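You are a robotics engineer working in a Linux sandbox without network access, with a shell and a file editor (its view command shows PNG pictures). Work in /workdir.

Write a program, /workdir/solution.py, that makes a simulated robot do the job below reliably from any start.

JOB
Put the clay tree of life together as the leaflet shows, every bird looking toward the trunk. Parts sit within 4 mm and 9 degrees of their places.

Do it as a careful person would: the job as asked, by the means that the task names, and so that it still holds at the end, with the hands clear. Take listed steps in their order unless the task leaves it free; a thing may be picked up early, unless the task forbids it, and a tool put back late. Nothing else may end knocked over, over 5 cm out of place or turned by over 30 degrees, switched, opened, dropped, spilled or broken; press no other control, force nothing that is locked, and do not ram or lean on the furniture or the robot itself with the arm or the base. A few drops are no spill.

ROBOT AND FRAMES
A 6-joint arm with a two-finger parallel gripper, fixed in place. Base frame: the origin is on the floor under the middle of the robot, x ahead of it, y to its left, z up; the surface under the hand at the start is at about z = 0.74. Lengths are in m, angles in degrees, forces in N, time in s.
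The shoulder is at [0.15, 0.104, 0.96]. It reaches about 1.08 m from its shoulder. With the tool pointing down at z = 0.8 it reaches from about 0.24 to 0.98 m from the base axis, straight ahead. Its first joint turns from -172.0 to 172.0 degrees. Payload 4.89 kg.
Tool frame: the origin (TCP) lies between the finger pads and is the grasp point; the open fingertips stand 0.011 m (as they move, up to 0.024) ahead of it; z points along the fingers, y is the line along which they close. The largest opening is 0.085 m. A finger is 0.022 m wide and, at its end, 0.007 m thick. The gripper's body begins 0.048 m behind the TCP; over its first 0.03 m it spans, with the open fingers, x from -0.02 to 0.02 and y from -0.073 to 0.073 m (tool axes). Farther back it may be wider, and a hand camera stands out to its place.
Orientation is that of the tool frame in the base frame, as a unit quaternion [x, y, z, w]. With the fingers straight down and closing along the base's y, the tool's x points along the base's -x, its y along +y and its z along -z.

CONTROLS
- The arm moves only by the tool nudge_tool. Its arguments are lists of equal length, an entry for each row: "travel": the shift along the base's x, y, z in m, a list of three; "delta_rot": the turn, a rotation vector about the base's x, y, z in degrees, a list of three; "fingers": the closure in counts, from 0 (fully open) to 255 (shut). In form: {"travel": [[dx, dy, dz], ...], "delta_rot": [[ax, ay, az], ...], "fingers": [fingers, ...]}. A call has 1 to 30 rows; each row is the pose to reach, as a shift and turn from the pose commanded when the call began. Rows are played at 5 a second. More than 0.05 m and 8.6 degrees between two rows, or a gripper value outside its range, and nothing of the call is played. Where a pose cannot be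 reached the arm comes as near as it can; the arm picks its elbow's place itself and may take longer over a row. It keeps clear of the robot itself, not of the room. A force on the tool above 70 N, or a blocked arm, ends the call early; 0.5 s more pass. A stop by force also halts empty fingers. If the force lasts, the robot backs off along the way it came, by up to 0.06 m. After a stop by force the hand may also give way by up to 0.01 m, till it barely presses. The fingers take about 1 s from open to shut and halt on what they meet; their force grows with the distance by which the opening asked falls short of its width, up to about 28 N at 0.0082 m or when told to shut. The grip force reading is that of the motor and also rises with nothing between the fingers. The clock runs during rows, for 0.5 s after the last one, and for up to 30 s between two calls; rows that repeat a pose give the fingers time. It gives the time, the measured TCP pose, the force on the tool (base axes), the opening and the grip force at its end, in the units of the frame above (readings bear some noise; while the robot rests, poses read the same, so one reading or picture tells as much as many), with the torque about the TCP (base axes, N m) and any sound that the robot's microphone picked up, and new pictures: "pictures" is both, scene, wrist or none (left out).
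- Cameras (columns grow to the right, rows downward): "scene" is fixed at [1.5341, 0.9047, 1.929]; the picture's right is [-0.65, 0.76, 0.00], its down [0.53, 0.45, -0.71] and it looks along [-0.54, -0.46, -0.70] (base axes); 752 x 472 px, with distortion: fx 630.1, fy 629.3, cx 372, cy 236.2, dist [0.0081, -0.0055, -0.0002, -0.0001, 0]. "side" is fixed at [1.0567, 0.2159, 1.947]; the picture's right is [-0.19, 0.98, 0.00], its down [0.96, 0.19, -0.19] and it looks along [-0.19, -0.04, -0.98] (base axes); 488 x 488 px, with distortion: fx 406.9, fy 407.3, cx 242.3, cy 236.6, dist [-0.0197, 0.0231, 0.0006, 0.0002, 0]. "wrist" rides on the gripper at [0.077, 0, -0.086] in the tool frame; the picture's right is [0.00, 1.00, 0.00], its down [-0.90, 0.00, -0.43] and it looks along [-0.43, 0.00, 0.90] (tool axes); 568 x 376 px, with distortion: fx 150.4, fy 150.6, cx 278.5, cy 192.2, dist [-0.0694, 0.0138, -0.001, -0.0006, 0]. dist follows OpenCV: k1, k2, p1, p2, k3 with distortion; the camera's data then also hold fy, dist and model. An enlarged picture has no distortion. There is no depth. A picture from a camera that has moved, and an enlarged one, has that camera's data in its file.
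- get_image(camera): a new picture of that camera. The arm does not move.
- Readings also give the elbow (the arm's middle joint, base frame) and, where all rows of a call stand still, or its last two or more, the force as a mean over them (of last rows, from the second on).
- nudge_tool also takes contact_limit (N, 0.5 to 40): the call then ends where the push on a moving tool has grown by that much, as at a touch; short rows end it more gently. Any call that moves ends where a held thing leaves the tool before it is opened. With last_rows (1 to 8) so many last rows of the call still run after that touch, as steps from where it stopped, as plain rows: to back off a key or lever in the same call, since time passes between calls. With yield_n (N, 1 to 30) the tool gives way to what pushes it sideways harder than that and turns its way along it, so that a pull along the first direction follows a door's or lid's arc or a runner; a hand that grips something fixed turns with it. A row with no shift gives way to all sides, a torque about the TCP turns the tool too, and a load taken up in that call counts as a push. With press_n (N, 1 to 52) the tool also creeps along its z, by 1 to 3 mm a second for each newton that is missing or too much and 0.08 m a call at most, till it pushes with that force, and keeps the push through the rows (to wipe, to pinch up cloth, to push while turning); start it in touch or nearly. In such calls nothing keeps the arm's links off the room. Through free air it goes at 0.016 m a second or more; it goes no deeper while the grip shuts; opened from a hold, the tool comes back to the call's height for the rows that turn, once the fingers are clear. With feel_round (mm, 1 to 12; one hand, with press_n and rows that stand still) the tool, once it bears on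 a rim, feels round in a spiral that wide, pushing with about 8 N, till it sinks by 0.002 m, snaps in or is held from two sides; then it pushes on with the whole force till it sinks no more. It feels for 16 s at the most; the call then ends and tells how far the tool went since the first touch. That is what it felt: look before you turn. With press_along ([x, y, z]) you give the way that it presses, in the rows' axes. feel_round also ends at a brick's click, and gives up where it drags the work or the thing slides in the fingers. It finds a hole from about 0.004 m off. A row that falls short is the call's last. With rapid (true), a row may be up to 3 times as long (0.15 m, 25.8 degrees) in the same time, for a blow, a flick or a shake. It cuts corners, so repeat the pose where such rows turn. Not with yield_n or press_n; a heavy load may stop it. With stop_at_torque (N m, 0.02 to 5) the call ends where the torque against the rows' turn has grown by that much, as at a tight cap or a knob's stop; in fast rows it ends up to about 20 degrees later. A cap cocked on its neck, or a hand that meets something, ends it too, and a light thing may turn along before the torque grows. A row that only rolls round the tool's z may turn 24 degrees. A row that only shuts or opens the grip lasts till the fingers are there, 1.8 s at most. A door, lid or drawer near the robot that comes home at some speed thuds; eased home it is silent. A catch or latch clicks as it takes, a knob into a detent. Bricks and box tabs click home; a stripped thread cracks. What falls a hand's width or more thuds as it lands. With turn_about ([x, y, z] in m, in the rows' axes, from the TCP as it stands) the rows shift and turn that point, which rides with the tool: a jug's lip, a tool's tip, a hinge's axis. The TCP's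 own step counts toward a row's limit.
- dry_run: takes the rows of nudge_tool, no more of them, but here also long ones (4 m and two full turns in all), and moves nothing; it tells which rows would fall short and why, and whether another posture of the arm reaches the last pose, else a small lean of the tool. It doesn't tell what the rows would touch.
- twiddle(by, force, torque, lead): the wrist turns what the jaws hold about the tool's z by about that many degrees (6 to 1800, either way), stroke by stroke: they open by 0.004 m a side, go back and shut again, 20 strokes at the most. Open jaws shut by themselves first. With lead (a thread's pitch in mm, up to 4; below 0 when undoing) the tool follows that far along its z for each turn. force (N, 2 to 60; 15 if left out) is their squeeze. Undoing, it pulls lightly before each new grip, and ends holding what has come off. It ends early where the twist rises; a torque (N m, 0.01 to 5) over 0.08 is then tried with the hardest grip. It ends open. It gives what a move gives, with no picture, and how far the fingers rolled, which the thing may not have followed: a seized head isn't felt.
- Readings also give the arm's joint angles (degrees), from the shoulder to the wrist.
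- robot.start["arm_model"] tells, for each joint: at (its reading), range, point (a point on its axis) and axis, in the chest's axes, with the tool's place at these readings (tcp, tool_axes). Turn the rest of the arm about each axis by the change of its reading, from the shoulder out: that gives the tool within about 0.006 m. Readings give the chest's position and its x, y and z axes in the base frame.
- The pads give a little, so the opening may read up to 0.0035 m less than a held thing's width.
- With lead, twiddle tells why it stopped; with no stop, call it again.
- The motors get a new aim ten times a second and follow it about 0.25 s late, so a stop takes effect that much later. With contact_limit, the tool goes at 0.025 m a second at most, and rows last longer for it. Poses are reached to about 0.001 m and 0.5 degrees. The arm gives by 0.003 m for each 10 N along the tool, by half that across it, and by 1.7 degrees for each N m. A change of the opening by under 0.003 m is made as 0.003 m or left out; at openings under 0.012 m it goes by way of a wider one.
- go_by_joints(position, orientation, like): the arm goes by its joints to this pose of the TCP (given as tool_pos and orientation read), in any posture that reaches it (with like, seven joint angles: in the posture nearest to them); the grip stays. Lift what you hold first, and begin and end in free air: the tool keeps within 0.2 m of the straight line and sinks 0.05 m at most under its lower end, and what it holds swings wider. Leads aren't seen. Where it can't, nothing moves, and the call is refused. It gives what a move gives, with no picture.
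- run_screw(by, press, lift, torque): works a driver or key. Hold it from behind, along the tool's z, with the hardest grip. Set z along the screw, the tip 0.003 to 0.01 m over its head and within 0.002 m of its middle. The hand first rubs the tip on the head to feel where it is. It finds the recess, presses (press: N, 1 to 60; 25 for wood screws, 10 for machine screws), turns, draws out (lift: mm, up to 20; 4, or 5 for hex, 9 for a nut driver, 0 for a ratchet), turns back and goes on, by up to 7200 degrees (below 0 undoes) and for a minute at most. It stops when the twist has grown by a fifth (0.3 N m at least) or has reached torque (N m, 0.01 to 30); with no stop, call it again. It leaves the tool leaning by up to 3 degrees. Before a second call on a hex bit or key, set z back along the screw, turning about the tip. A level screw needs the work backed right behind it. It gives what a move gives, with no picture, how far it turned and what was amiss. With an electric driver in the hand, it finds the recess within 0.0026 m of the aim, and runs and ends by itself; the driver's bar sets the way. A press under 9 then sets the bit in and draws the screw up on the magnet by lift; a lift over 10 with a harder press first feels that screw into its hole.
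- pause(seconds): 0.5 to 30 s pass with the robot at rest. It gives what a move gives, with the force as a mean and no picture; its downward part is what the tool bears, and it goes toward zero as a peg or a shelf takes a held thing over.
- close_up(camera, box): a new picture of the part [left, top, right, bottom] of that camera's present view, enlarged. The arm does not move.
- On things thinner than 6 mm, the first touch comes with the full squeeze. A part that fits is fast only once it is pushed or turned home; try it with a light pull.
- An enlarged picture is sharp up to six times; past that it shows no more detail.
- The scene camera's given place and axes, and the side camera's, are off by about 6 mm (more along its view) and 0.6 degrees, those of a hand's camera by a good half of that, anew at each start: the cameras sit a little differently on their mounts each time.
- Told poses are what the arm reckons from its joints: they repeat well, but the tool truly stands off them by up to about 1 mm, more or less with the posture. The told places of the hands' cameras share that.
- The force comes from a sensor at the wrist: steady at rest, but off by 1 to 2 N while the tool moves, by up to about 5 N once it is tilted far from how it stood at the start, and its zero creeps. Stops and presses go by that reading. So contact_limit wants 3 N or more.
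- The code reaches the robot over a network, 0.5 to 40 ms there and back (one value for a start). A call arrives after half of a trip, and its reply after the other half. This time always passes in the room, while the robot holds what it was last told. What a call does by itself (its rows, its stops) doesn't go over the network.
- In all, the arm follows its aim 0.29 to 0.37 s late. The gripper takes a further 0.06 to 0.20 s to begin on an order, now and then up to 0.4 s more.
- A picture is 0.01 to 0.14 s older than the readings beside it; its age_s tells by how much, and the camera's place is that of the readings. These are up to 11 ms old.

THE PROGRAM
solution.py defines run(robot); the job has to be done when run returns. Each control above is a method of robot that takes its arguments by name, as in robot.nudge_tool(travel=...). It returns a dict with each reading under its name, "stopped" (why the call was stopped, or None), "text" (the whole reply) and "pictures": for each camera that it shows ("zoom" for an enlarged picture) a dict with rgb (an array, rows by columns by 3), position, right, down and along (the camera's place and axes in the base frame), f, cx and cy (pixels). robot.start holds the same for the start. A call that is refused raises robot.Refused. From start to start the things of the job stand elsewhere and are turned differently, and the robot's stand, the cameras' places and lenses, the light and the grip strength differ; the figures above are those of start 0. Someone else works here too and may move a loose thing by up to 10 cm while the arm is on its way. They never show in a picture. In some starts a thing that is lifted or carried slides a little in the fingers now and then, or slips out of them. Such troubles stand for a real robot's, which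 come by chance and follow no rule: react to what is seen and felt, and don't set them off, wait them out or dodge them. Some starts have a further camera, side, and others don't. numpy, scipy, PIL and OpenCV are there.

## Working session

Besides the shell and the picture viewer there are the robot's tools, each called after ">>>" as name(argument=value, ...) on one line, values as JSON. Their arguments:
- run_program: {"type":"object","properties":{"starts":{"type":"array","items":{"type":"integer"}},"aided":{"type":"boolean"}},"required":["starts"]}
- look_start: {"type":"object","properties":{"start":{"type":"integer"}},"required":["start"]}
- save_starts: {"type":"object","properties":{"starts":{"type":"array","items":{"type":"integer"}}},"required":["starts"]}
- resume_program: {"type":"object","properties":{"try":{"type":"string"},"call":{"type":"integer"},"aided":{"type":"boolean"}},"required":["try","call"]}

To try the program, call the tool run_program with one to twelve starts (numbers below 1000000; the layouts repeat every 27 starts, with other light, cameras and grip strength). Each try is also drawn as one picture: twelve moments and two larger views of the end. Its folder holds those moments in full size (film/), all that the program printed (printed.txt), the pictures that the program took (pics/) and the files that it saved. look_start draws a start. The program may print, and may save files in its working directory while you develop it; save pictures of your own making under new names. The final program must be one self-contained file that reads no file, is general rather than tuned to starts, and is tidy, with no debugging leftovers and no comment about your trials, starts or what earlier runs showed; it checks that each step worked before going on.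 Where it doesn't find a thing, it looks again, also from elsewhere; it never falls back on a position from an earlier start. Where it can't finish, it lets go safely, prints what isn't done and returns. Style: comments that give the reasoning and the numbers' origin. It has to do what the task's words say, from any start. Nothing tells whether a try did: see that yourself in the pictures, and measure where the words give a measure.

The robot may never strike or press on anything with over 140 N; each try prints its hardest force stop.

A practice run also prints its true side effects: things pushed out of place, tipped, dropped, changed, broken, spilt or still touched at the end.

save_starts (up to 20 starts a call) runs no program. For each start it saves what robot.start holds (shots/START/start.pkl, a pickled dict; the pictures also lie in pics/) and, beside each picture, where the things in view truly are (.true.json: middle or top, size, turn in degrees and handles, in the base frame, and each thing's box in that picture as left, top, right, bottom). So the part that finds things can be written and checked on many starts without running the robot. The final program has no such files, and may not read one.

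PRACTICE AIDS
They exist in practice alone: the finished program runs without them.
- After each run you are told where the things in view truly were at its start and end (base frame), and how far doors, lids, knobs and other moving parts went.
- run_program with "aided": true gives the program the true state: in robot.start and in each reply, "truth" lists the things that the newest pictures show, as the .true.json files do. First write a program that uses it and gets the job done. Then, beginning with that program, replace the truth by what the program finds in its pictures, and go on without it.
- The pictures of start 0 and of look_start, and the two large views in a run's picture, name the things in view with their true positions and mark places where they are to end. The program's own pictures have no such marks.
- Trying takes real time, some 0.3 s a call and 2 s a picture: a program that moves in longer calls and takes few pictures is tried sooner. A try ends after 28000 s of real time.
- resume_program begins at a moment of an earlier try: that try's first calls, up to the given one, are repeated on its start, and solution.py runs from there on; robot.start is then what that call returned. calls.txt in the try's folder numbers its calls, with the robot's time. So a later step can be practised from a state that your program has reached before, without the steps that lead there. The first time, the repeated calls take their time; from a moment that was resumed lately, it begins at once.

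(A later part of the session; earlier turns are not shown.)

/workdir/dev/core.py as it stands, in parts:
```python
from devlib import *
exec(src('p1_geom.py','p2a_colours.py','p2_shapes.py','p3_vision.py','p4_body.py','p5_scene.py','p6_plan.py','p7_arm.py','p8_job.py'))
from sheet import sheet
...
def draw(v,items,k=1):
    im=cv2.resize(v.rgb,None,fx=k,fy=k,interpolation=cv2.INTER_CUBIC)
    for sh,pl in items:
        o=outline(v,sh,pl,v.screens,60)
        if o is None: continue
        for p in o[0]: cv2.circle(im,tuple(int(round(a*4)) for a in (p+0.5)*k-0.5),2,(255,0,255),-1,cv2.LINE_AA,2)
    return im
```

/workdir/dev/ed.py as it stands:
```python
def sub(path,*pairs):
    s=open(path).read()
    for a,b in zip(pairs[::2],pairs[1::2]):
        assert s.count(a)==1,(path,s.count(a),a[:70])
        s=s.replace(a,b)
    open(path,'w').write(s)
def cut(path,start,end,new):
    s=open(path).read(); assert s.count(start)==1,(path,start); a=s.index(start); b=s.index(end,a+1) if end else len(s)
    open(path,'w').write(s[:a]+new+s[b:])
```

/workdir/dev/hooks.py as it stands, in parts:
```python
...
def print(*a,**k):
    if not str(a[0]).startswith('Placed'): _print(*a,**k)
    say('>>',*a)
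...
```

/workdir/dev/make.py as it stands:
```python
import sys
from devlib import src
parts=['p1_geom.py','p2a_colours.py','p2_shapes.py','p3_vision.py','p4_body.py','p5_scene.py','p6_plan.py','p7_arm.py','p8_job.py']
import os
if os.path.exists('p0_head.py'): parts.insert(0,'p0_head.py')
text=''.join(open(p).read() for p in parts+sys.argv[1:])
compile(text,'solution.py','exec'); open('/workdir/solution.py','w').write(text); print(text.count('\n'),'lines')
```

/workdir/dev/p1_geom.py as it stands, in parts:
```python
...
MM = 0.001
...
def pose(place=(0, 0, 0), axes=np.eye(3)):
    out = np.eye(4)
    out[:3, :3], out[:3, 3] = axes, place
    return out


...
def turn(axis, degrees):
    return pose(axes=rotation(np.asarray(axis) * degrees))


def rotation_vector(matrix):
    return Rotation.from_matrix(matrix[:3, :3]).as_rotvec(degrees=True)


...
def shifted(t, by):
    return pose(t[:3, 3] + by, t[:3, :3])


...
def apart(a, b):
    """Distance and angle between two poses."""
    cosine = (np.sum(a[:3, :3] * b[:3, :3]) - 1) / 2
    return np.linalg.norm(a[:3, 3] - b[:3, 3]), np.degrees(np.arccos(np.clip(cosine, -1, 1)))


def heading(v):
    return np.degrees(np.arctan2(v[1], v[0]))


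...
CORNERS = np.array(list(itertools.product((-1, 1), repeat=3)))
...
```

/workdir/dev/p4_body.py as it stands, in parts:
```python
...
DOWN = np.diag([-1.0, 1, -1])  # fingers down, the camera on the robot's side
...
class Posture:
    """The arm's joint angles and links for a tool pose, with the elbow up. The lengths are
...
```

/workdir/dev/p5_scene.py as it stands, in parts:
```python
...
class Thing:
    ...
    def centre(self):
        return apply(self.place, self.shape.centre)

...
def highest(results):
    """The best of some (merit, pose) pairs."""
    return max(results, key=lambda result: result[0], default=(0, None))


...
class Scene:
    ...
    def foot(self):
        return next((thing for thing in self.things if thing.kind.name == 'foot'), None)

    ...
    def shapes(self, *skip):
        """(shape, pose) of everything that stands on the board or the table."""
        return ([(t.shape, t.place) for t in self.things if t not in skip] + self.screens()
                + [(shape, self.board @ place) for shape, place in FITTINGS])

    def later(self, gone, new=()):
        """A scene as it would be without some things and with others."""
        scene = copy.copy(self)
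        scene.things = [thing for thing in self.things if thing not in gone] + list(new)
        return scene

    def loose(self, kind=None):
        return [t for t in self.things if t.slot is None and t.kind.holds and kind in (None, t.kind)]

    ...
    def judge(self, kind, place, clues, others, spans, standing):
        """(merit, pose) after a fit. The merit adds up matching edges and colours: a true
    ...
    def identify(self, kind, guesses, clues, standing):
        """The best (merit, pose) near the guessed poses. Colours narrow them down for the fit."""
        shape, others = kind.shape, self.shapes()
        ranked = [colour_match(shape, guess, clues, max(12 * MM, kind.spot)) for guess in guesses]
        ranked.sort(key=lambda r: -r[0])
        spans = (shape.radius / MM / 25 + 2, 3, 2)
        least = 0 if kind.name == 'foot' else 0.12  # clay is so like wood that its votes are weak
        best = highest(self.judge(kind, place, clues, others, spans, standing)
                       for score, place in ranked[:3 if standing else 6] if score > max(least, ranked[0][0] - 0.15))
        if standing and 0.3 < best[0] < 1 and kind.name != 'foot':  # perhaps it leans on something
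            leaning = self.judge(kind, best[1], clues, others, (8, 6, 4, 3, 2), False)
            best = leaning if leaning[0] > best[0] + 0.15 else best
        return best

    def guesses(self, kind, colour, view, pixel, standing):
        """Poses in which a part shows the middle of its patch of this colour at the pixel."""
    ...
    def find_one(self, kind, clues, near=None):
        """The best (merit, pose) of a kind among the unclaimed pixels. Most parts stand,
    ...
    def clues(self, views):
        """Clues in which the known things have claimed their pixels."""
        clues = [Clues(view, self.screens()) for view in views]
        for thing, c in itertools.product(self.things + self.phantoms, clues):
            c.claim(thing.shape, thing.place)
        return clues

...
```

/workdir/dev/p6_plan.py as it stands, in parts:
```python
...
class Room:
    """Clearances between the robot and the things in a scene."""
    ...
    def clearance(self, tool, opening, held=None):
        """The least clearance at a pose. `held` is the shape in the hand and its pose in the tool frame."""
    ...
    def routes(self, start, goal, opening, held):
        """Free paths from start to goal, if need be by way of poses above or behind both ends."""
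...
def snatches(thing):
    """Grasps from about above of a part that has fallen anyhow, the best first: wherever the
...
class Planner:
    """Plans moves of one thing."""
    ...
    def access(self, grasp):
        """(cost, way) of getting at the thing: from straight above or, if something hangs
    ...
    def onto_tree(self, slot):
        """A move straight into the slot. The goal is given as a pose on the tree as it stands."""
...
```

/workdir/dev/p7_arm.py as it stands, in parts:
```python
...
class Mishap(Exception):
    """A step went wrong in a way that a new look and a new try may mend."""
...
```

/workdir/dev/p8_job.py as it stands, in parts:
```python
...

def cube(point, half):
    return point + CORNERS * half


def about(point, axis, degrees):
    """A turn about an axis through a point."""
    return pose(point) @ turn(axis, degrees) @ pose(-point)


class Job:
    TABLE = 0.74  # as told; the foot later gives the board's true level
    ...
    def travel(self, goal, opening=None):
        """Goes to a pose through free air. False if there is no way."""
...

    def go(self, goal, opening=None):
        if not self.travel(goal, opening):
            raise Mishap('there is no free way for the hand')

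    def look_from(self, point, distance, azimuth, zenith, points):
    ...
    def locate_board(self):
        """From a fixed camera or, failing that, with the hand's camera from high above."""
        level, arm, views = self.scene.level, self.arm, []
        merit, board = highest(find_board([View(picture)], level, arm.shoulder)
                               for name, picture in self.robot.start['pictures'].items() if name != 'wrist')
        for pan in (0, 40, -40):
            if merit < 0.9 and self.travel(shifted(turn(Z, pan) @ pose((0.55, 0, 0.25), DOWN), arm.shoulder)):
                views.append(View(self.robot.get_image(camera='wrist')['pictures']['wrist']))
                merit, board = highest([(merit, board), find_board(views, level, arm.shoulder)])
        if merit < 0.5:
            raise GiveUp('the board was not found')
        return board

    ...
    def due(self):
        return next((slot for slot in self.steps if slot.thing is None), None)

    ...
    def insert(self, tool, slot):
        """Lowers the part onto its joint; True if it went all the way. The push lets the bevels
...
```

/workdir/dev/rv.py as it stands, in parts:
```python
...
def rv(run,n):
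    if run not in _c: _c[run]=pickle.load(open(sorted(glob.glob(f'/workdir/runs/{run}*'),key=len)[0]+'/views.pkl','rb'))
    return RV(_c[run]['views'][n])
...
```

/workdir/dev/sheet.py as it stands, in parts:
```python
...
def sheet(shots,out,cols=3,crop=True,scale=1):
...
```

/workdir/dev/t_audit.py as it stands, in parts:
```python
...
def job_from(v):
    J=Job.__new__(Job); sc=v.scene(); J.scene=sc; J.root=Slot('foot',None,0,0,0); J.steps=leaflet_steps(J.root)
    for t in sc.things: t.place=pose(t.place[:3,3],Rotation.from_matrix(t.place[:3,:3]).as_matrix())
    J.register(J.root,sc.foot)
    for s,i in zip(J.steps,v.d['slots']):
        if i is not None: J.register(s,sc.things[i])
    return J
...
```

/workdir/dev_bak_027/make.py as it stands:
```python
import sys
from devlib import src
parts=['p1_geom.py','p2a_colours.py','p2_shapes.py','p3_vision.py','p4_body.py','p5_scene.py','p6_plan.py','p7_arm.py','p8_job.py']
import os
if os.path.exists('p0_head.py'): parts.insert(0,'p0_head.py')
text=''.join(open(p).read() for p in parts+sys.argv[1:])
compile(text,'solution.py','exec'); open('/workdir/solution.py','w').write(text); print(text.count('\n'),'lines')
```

```bash
cd /workdir/dev; cat p3_vision.py
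```

```text
# ---------------------------------------------------------------------------
# Pictures
# ---------------------------------------------------------------------------

def likeness(hsv, colour):
    """How well pixels (hue, saturation, value) match a named colour, 0 to 1."""
    hue, spread, s_low, s_high, v_low, v_high = np.moveaxis(COLOUR_TABLE[colour], -1, 0)
    h, s, v = np.moveaxis(hsv, -1, 0)
    miss = ((np.maximum(abs(wrap(h - hue)) - spread, 0) / 4) ** 2
            + (np.maximum(np.maximum(s_low - s, s - s_high), 0) / 0.05) ** 2
            + (np.maximum(np.maximum(v_low - v, v - v_high), 0) / 0.1) ** 2)
    return np.exp(-miss / 2)


class View:
    """A picture without distortion, with the camera's pose (x right, y down, z along)."""

    def __init__(self, picture):
        self.rgb = picture['rgb']
        self.f, self.centre = picture['f'], np.array([picture['cx'], picture['cy']])
        if 'dist' in picture:
            lens = lambda fy: np.array([[self.f, 0, picture['cx']], [0, fy, picture['cy']], [0, 0, 1]])
            self.rgb = cv2.undistort(self.rgb, lens(picture['fy']), np.array(picture['dist']), None, lens(self.f))
        axes = Rotation.from_matrix(np.c_[picture['right'], picture['down'], picture['along']]).as_matrix()
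        self.told = pose(picture['position'], axes)
        self.camera = self.told
        self.size = np.array(self.rgb.shape[1::-1])
        self.grey = np.full(3, 160, np.float32)  # the board's colour in this picture
        self.hand = None  # the tool's pose, for a picture of the hand's camera
        self.screens = []  # (shape, pose) of the hand and its load, which hide things

    @property
    def eye(self):
        return self.camera[:3, 3]

    def project(self, points):
        local = apply(inverse(self.camera), points)
        return self.f * local[..., :2] / np.maximum(local[..., 2:], 1e-3) + self.centre

    def rays(self, pixels):
        flat = (np.reshape(pixels, (-1, 2)) - self.centre) / self.f
        return unit(np.c_[flat, np.ones(len(flat))]) @ self.camera[:3, :3].T

    def inside(self, pixels, border=0):
        return np.all((pixels >= border) & (pixels <= self.size - 1 - border), -1)

    def pixel_size(self, point):
        return apply(inverse(self.camera), point)[..., 2] / self.f

    def sample(self, pixels):
        """Colours at a 2D array of pixels, as multiples of the board's grey."""
        colours = cv2.remap(self.rgb, pixels.astype(np.float32), None, cv2.INTER_LINEAR,
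                            borderMode=cv2.BORDER_REPLICATE)
        return colours / self.grey

    def on_plane(self, pixels, height):
        """The points at a height that are seen at these pixels."""
        rays = self.rays(pixels)
        return self.eye + rays * ((height - self.eye[2]) / np.minimum(rays[:, 2:], -0.05))

    def silhouette(self, shape, place, border=0):
        """The pixels that a shape covers, grown by a border (pixels)."""
        mask = np.zeros(self.rgb.shape[:2], np.uint8)
        for points in shape.skins:
            points = apply(place, points)
            points = points[(points - self.eye) @ self.camera[:3, 2] > 10 * MM]
            if len(points) > 2:
                cv2.fillConvexPoly(mask, cv2.convexHull(np.int32(np.round(self.project(points)))), 1)
        return cv2.dilate(mask, np.ones((2 * int(border) + 1,) * 2, np.uint8)) > 0

    def covered(self, rays, depth, others):
        """Which rays meet one of the other (shape, pose) pairs before `depth`."""
        hidden = np.zeros(len(rays), bool)
        for shape, place in others:
            offset = apply(place, shape.centre) - self.eye
            near = offset @ offset - (rays @ offset) ** 2 < shape.radius ** 2
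            if near.any():
                hidden[near] |= shape.cast(place, self.eye, rays[near])[0] < depth[near]
        return hidden


def to_hsv(colours):
    return cv2.cvtColor(colours.astype(np.float32), cv2.COLOR_RGB2HSV)


def pixel_grid(low, high, step):
    return np.stack(np.meshgrid(np.arange(low[0], high[0], step), np.arange(low[1], high[1], step)), -1)


# ---------------------------------------------------------------------------
# Fitting a shape's pose to the edges in pictures
# ---------------------------------------------------------------------------

RING = np.array([(np.cos(a), np.sin(a)) for a in np.arange(12) * np.pi / 6 + 0.2])


def outline(view, shape, place, others, cells=90):
    """Where a view should show borders between colours: pixels, normals, the colours
    on the near and on the far side, and the points on the shape."""
    def cast(pixels):
        return shape.cast(place, view.eye, view.rays(pixels))

    box = view.project(apply(place, shape.points[::5]))
    low, high = np.maximum(box.min(0) - 8, 2), np.minimum(box.max(0) + 8, view.size - 2)
    if np.any(high - low < 8):
        return None
    step = max(np.sqrt(np.prod(high - low)) / cells, 1.0)
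    grid = pixel_grid(low, high, step)
    colour = cast(grid)[1].reshape(grid.shape[:2])
    across, down = colour[:, :-1] != colour[:, 1:], colour[:-1] != colour[1:]
    a, b = np.r_[grid[:, :-1][across], grid[:-1][down]], np.r_[grid[:, 1:][across], grid[1:][down]]
    first = np.r_[colour[:, :-1][across], colour[:-1][down]]
    if len(a) < 8:
        return None
    some = np.unique(np.linspace(0, len(a) - 1, 600).astype(int))
    a, b, first = a[some], b[some], first[some]
    for _ in range(4):
        middle = (a + b) / 2
        same = (cast(middle)[1] == first)[:, None]
        a, b = np.where(same, middle, a), np.where(same, b, middle)
    (depth_a, colour_a), (depth_b, colour_b) = cast(a), cast(b)
    a_near = depth_a < depth_b
    near, far = np.where(a_near, colour_a, colour_b), np.where(a_near, colour_b, colour_a)
    pixels, depth = (a + b) / 2, np.minimum(depth_a, depth_b)
    # A ring of rays gives the border's normal and weeds out corners and slivers.
    around = cast(pixels[:, None] + RING * np.clip(step, 1.5, 2.5))[1].reshape(len(pixels), -1)
    is_near, is_far = around == near[:, None], around == far[:, None]
    normals = (is_far * 1.0 - is_near) @ RING
    keep = (np.linalg.norm(normals, axis=1) > 6.8) & ((is_near | is_far).all(1))
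    normals = unit(normals)
    for side in (-3, 3):
        keep &= ~view.covered(view.rays(pixels + side * normals), depth + MM, others)
    if keep.sum() < 8:
        return None
    points = view.eye + view.rays(pixels) * depth[:, None]
    return pixels[keep], normals[keep], near[keep], far[keep], points[keep]


def find_edges(view, pixels, normals, near, far, span):
    """Along each normal, the offset (pixels) and quality of the step from the near
    colour to the far one. A colour of -1 stands for any background."""
    step = max(0.5, span / 16)
    side = max(int(round(2.0 / step)), 1)
    along = np.arange(-span - 2 * side * step, span + 2.01 * side * step, step)
    line = pixels[:, None] + normals[:, None] * along[:, None]
    tangent = normals[:, None, ::-1] * (1, -1)
    colours = sum(view.sample(line + k * tangent) for k in (-1, 0, 1)) / 3
    hsv = to_hsv(colours)
    like_near = likeness(hsv, near[:, None])
    tinted = COLOUR_TABLE[near, 1] < 180
    like_far = np.where(far[:, None] >= 0, likeness(hsv, far[:, None]), 1 - 0.7 * like_near * tinted[:, None])
    # Changes of tint count double: shadows change only the brightness.
    colours = 2 * colours - colours.mean(2, keepdims=True)
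    colours = cv2.GaussianBlur(colours, (0, 1), 0.7 / step)
    slope = np.linalg.norm(np.gradient(colours, step, axis=1), axis=2)
    fits = (0.08 + np.roll(like_near, side, 1)) * (0.08 + np.roll(like_far, -side, 1))
    peak = (slope >= np.roll(slope, 1, 1)) & (slope > np.roll(slope, -1, 1)) & (abs(along) <= span)
    quality = peak * fits * slope / (slope + 0.05) * (slope > 0.015) * view.inside(line, 1)
    best = np.clip(np.argmax(quality / (1 + (along / span) ** 2), 1), 1, len(along) - 2)
    rows = np.arange(len(best))
    before, at, after = (slope[rows, best + k] for k in (-1, 0, 1))
    fine = np.clip((after - before) / np.maximum(2 * (2 * at - before - after), 1e-9), -0.5, 0.5)
    return along[best] + fine * step, quality[rows, best]


class Edges:
    """Edges found in one view. Each spans a plane with the eye, in which its point of the
    shape has to lie: so the pose follows from distances between points and planes."""

    def __init__(self, view, shape, place, others, span):
        self.view, self.count = view, 0
        found = outline(view, shape, place, others)
        if found is None:
            return
        pixels, normals, near, far, points = found
        self.pixel = np.maximum(view.pixel_size(points), 1e-5)
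        span = float(np.clip(span / np.median(self.pixel), 2.5, 40))
        offset, self.quality = find_edges(view, pixels, normals, near, far, span)
        seen = pixels + normals * offset[:, None]
        self.planes = unit(np.cross(view.rays(seen), view.rays(seen + normals[:, ::-1] * (1, -1))))
        self.local = apply(inverse(place), points)
        self.span, self.count = span * self.pixel, len(pixels)

    def misses(self, place):
        points = apply(place, self.local)
        return points, ((points - self.view.eye) * self.planes).sum(1)

    def weights(self, miss, tight):
        """Tukey weights. An edge is good to half a pixel or 0.15 mm, and as errors run
        along whole borders a view counts as no more than 40 separate edges."""
        noise = np.maximum(0.5 * self.pixel, 0.15 * MM)
        cut = np.maximum(self.span * tight, 3 * noise)
        robust = np.maximum(1 - (miss / cut) ** 2, 0) ** 2
        return robust * np.minimum(self.quality / 0.5, 1) / noise ** 2 * min(1, 40 / self.count)

    def agreeing(self, place):
        close = abs(self.misses(place)[1]) < np.maximum(1.2 * self.pixel, 0.4 * MM)
        return np.sum(close & (self.quality > 0.12))


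def moved(place, step):
    """A pose after a shift (m) and a turn about its own origin (radians), in base axes."""
    return pose(place[:3, 3] + step[:3], rotation(np.degrees(step[3:])) @ place[:3, :3])


def difference(a, b):
    return np.r_[a[:3, 3] - b[:3, 3], np.radians(rotation_vector(a[:3, :3] @ b[:3, :3].T))]


def trust(shift, tilt, axes=np.eye(3)):
    """The information matrix of a belief good to `shift` (mm) along, and `tilt` (degrees)
    about, the given axes."""
    frame = np.kron(np.eye(2), axes[:3, :3])
    spread = np.r_[np.ones(3) * shift * MM, np.radians(np.ones(3) * tilt)]
    return frame @ np.diag(spread ** -2) @ frame.T


class Fit:
    def __init__(self, place, info, agreement, count):
        self.place, self.info, self.agreement, self.count = place, info, agreement, count


def fit(shape, place, views, others=(), spans=(4, 2, 1), prior=None, info=None):
    """Refines a pose, searching ever closer (spans, mm) round the outline. `prior` and
    `info` hold what is known beforehand. `agreement` is the share of edges that match."""
    prior = place if prior is None else prior
    info = trust(20, 15) if info is None else info
    found, total = [], info
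    for span in spans:
        found = [Edges(v, shape, place, list(others) + v.screens, span * MM) for v in views]
        found = [e for e in found if e.count]
        for tight in (1.5, 1.0, 0.6, 0.4, 0.3):
            total, pull = info.copy(), info @ difference(prior, place)
            for edges in found:
                points, miss = edges.misses(place)
                rows = np.c_[edges.planes, np.cross(points - place[:3, 3], edges.planes)]
                weighted = rows.T * edges.weights(miss, tight)
                total += weighted @ rows
                pull -= weighted @ miss
            place = moved(place, np.linalg.solve(total, pull))
    count = sum(e.count for e in found)
    return Fit(place, total, sum(e.agreeing(place) for e in found) / max(count, 1), count)


def calibrate(shape, place, views, correction):
    """Fits one thing and the error of the hand camera's mount to many views of that thing.
    The mount is told to about 4 mm (more along the view) and 0.4 degrees: that is the prior."""
    for span in (6, 4, 2, 1):
        for view in views:
            view.camera = view.told @ correction
        found = [Edges(v, shape, place, v.screens, span * MM) for v in views]
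        found = [e for e in found if e.count]
        seen = [e.planes @ e.view.camera[:3, :3] for e in found]
        for tight in (1.5, 1.0, 0.6, 0.4, 0.3):
            total = np.zeros((12, 12))
            total[:6, :6], total[6:, 6:] = trust(50, (0.1, 0.1, 20)), trust((4, 4, 10), 0.4)
            error = np.r_[0, 0, 0, np.radians(swing(place[:3, 2], Z)), difference(np.eye(4), correction)]
            pull = total @ error
            for edges, planes in zip(found, seen):
                view = edges.view
                view.camera = view.told @ correction
                edges.planes = planes @ view.camera[:3, :3].T
                points, miss = edges.misses(place)
                rows = np.c_[edges.planes, np.cross(points - place[:3, 3], edges.planes), -planes,
                             -np.cross(points - view.eye, edges.planes) @ view.camera[:3, :3]]
                weighted = rows.T * edges.weights(miss, tight)
                total += weighted @ rows
                pull -= weighted @ miss
            step = np.linalg.solve(total, pull)
            place, correction = moved(place, step[:6]), correction @ moved(np.eye(4), step[6:])
    for view in views:
        view.camera = view.told @ correction
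    return place, correction
```

```bash
cd /workdir/dev; export OMP_NUM_THREADS=1 OPENBLAS_NUM_THREADS=1
cat > t_y.py <<'E'
from t_audit import *
import time
sh=np.array([0.06,0,0.96])
for run,n in (('028_start57',113),('026_start30',85)):
    v=rv(run,n); J=job_from(v); sc=J.scene; t=sc.loose()[0]; slot=J.due()
    m=Planner(sc,sh,t).onto_tree(slot); print(run,m.cost,m.grasp.azimuth,m.grasp.pitch,m.way, 'foot',sc.foot.place[:3,3].round(3),'goal',t.centre.round(3))
    start=v.hand; goal=shifted(t.place@m.grasp.tool,m.way); R=Room(sc,sh); op=max(v.d['width'],m.grasp.opening)
    for pan in (0,20,-20,45,-45):
        for r,h in ((0.55,0.25),(0.65,0.2)):
            via=shifted(turn(Z,heading(goal[:3,3]-sh)+pan)@pose((r,0,h),DOWN),sh)
            t0=time.time()
            a=next(R.routes(start,via,op,None),None); b=next(R.routes(via,goal,op,None),None)
            print('  ',pan,r,h,Posture(via,sh).valid,round(R.clearance(via,op)*1000),bool(a),bool(b),round(time.time()-t0,1))
E
python t_y.py
```

```text
028_start57 1.493287233046847 60 30 [0.   0.   0.09] foot [0.651 0.228 0.752] goal [0.763 0.253 0.785]
   0 0.55 0.25 True 22 True False 3.5
   0 0.65 0.2 True 22 True False 3.5
   20 0.55 0.25 True 22 True True 0.3
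   20 0.65 0.2 True 22 True True 0.3
   -20 0.55 0.25 True 22 True False 3.8
   -20 0.65 0.2 True 22 True False 3.5
   45 0.55 0.25 True 22 True True 2.5
   45 0.65 0.2 True 22 True True 2.4
   -45 0.55 0.25 True 22 True False 3.6
   -45 0.65 0.2 True 22 True False 3.7
026_start30 1.4734499702145238 75 30 [0.   0.   0.09] foot [0.652 0.228 0.753] goal [0.763 0.253 0.785]
   0 0.55 0.25 True 22 True False 3.4
   0 0.65 0.2 True 22 True False 3.2
   20 0.55 0.25 True 22 True True 2.4
   20 0.65 0.2 True 22 True True 2.1
   -20 0.55 0.25 True 22 True False 3.3
   -20 0.65 0.2 True 22 True False 3.1
   45 0.55 0.25 True 22 True True 2.6
   45 0.65 0.2 True 22 True True 2.5
   -45 0.55 0.25 True 22 True False 3.3
   -45 0.65 0.2 True 22 True False 3.5
```

```bash
cd /workdir/dev; export OMP_NUM_THREADS=1 OPENBLAS_NUM_THREADS=1
cat > /tmp/e.py <<'E'
import sys; sys.path.insert(0,'/workdir/dev')
from ed import *
sub('p8_job.py','''    def go(self, goal, opening=None):
        if not self.travel(goal, opening):
            raise Mishap('there is no free way for the hand')
''','''    def go_aloft(self, pan):
        """Goes high above the table, in a direction from the shoulder. False if there is no way."""
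        return self.travel(shifted(turn(Z, pan) @ pose((0.55, 0, 0.25), DOWN), self.arm.shoulder))

    def go(self, goal, opening=None):
        """Goes to a pose. One behind the tree may be open only from high up on one side."""
        pan = heading(goal[:3, 3] - self.arm.shoulder)
        if not (self.travel(goal, opening)
                or any(self.go_aloft(pan + aside) and self.travel(goal, opening) for aside in (25, -25))):
            raise Mishap('there is no free way for the hand')
''',
'''self.travel(shifted(turn(Z, pan) @ pose((0.55, 0, 0.25), DOWN), arm.shoulder)):''','''self.go_aloft(pan):''',
'''def cube(point, half):
    return point + CORNERS * half


def about(point, axis, degrees):
    """A turn about an axis through a point."""
    return pose(point) @ turn(axis, degrees) @ pose(-point)


''','''def cube(point, half):
    return point + CORNERS * half


''')
sub('p1_geom.py','''def rotation_vector(matrix):''','''def about(point, axis, degrees):
    """A turn about an axis through a point."""
    return pose(point) @ turn(axis, degrees) @ pose(-point)


def rotation_vector(matrix):''')
sub('p5_scene.py','''            best = leaning if leaning[0] > best[0] + 0.15 else best
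''','''            best = leaning if leaning[0] > best[0] + 0.15 else best
        if not standing and best[0] > 0.3 and kind.name == 'candle':  # it fits nearly as well end for end
            best = highest([best, self.judge(kind, best[1] @ about(shape.centre, X, 180), clues, others, (4, 3, 2), False)])
''')
E
python /tmp/e.py
cat > t_x.py <<'E'
from t_audit import *
import time
sh=np.array([0.06,0,0.96])
run='028_start56'; n=128
vs=[rv(run,n-1),rv(run,n)]; J=job_from(vs[1]); sc=J.scene
t=max((t for t in sc.things if t.kind.name=='candle' and not t.slot),key=lambda t:t.tilt); o=sc.later([t]); cl=o.clues(vs)
m0,p=o.find_one(t.kind,cl,t.centre); print(m0,apart(p,t.place)); t.place=p
for plan in (Planner.onto_board, Planner.turned_over_board, Planner.drawn_nearer, Planner.snatched_away):
    t0=time.time(); m=plan(Planner(sc,sh,t)); print(plan.__name__,m and m.cost,round(time.time()-t0,1))
print(t.centre,sc.foot.place[:3,3],t.tilt)
sheet([dict(rgb=draw(v,[(t.shape,p)]),name='x') for v in vs],'/tmp/m.png',2,crop=False)
E
python t_x.py
```

```text
1.1875527295000377 (np.float64(0.004854829232374019), np.float64(160.4069009811663))
onto_board None 1.2
turned_over_board None 34.6
drawn_nearer None 3.6
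snatched_away None 2.0
[0.68971393 0.21010083 0.75992325] [0.62780386 0.27528458 0.75201307] 89.94077409481027
```

View /tmp/m.png

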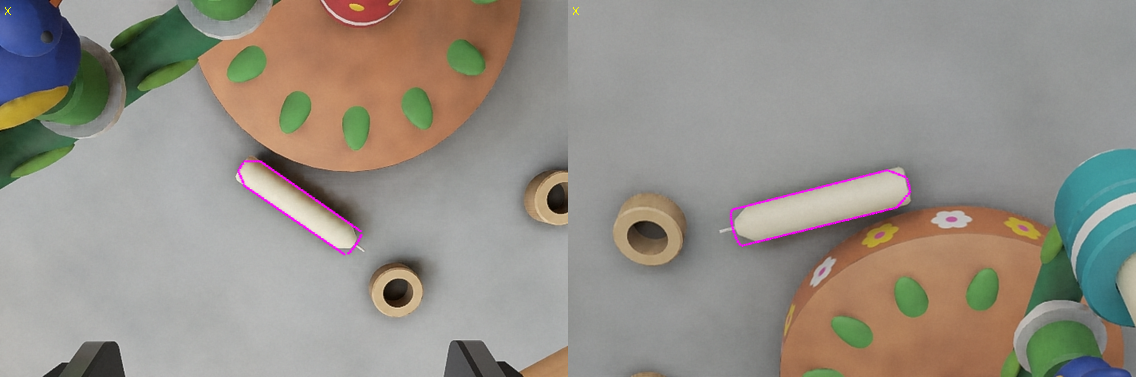

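```bash
cd /workdir/dev; export OMP_NUM_THREADS=1 OPENBLAS_NUM_THREADS=1
cat > t_x.py <<'E'
from t_audit import *
import time
sh=np.array([0.06,0,0.96])
run='028_start56'; n=128
vs=[rv(run,n-1),rv(run,n)]; J=job_from(vs[1]); sc=J.scene
t=max((t for t in sc.things if t.kind.name=='candle' and not t.slot),key=lambda t:t.tilt); o=sc.later([t]); cl=o.clues(vs)
_j=Scene.judge
def j(self,kind,place,clues,others,spans,standing):
    r=_j(self,kind,place,clues,others,spans,standing); print('  ',standing,spans,round(r[0],2),r[1] is not None and (r[1][:3,2].round(2),r[1][:3,3].round(4))); return r
Scene.judge=j
m0,p=o.find_one(t.kind,cl,t.centre); print(m0,apart(p,t.place)); t.place=p
for sp in ((4,3,2),(6,4,3,2),(8,6,4,3,2)):
    o.judge(t.kind,p@about(t.shape.centre,X,180),cl,o.shapes(),sp,False)
print(t.shape.centre)
E
python t_x.py
```

```text
   True (np.float64(3.3532834145144914), 3, 2) 0.43 (array([0.05, 0.07, 1.  ]), array([0.6906, 0.2111, 0.7522]))
   False (8, 6, 4, 3, 2) 0.54 (array([0.2 , 0.16, 0.97]), array([0.6842, 0.2071, 0.7559]))
   True (np.float64(3.3532834145144914), 3, 2) 0.5 (array([0.06, 0.06, 1.  ]), array([0.665 , 0.2017, 0.752 ]))
   False (8, 6, 4, 3, 2) 0.54 (array([0.05, 0.09, 0.99]), array([0.6654, 0.1998, 0.755 ]))
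   False (np.float64(3.3532834145144914), 3, 2) 1.13 (array([ 0.91,  0.41, -0.  ]), array([0.6644, 0.1989, 0.7598]))
   False (4, 3, 2) 1.19 (array([-0.91, -0.41,  0.  ]), array([0.72  , 0.2235, 0.7599]))
1.1875527295000377 (np.float64(0.004854829232374019), np.float64(160.4069009811663))
   False (4, 3, 2) 1.41 (array([ 0.91,  0.41, -0.  ]), array([0.6599, 0.1969, 0.7596]))
   False (6, 4, 3, 2) 1.41 (array([ 0.91,  0.41, -0.  ]), array([0.6599, 0.1969, 0.7596]))
   False (8, 6, 4, 3, 2) 1.42 (array([ 0.91,  0.41, -0.  ]), array([0.6599, 0.197 , 0.7595]))
[0.     0.     0.0331]
```

```bash
cd /workdir/dev; export OMP_NUM_THREADS=1 OPENBLAS_NUM_THREADS=1
cat > /tmp/e.py <<'E'
import sys; sys.path.insert(0,'/workdir/dev')
from ed import *
sub('p5_scene.py','''        if not standing and best[0] > 0.3 and kind.name == 'candle':  # it fits nearly as well end for end
            best = highest([best, self.judge(kind, best[1] @ about(shape.centre, X, 180), clues, others, (4, 3, 2), False)])
''','''        if not standing and best[0] > 0.3 and kind.name == 'candle':
            # Its long sides match just as well if it is shifted along its length, or end for end.
            places = [best[1] @ about(shape.centre, X, flip) @ pose(Z * along * MM)
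                      for flip in (0, 180) for along in (-5, 0, 5)]
            best = highest([best] + [self.judge(kind, place, clues, others, (4, 3, 2), False) for place in places])
''')
E
python /tmp/e.py
cat > t_x.py <<'E'
from t_audit import *
import time
sh=np.array([0.06,0,0.96])
run='028_start56'; n=128
vs=[rv(run,n-1),rv(run,n)]; J=job_from(vs[1]); sc=J.scene
t=max((t for t in sc.things if t.kind.name=='candle' and not t.slot),key=lambda t:t.tilt); o=sc.later([t]); cl=o.clues(vs)
m0,p=o.find_one(t.kind,cl,t.centre); print(m0,apart(p,t.place)); t.place=p
for plan in (Planner.onto_board, Planner.turned_over_board, Planner.drawn_nearer, Planner.snatched_away):
    t0=time.time(); m=plan(Planner(sc,sh,t)); print(plan.__name__,m and m.cost,round(time.time()-t0,1))
print(t.centre,sc.foot.place[:3,3],t.tilt)
pl=Planner(sc,sh,t); sn=snatches(t); print(len(sn), sum(pl.access(g)[1] is not None for g in sn))
sheet([dict(rgb=draw(v,[(t.shape,p)]),name='x') for v in vs],'/tmp/m.png',2,crop=False)
E
python t_x.py
```

```text
1.4178033200054871 (np.float64(0.060955003341741504), np.float64(176.76621319240962))
onto_board 3.4857113052900863 1.2
turned_over_board 3.957090970456405 4.4
drawn_nearer None 1.0
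snatched_away None 2.1
[0.69013974 0.21036133 0.75951192] [0.62780386 0.27528458 0.75201307] 90.05052195820082
784 0
```

View /tmp/m.png

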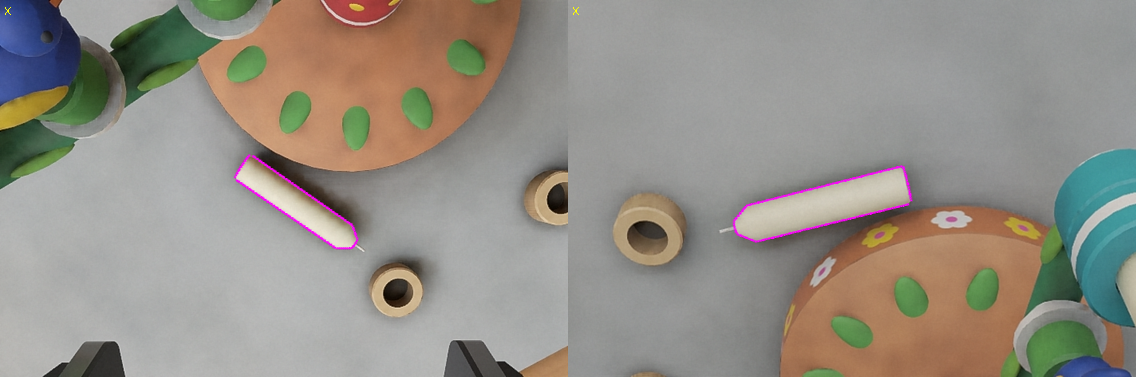

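```bash
cd /workdir/dev; python make.py hooks.py; cp -r /workdir/dev /workdir/dev_bak_029; grep -c "inj" /workdir/solution.py
```

```text
2381 lines
0
```

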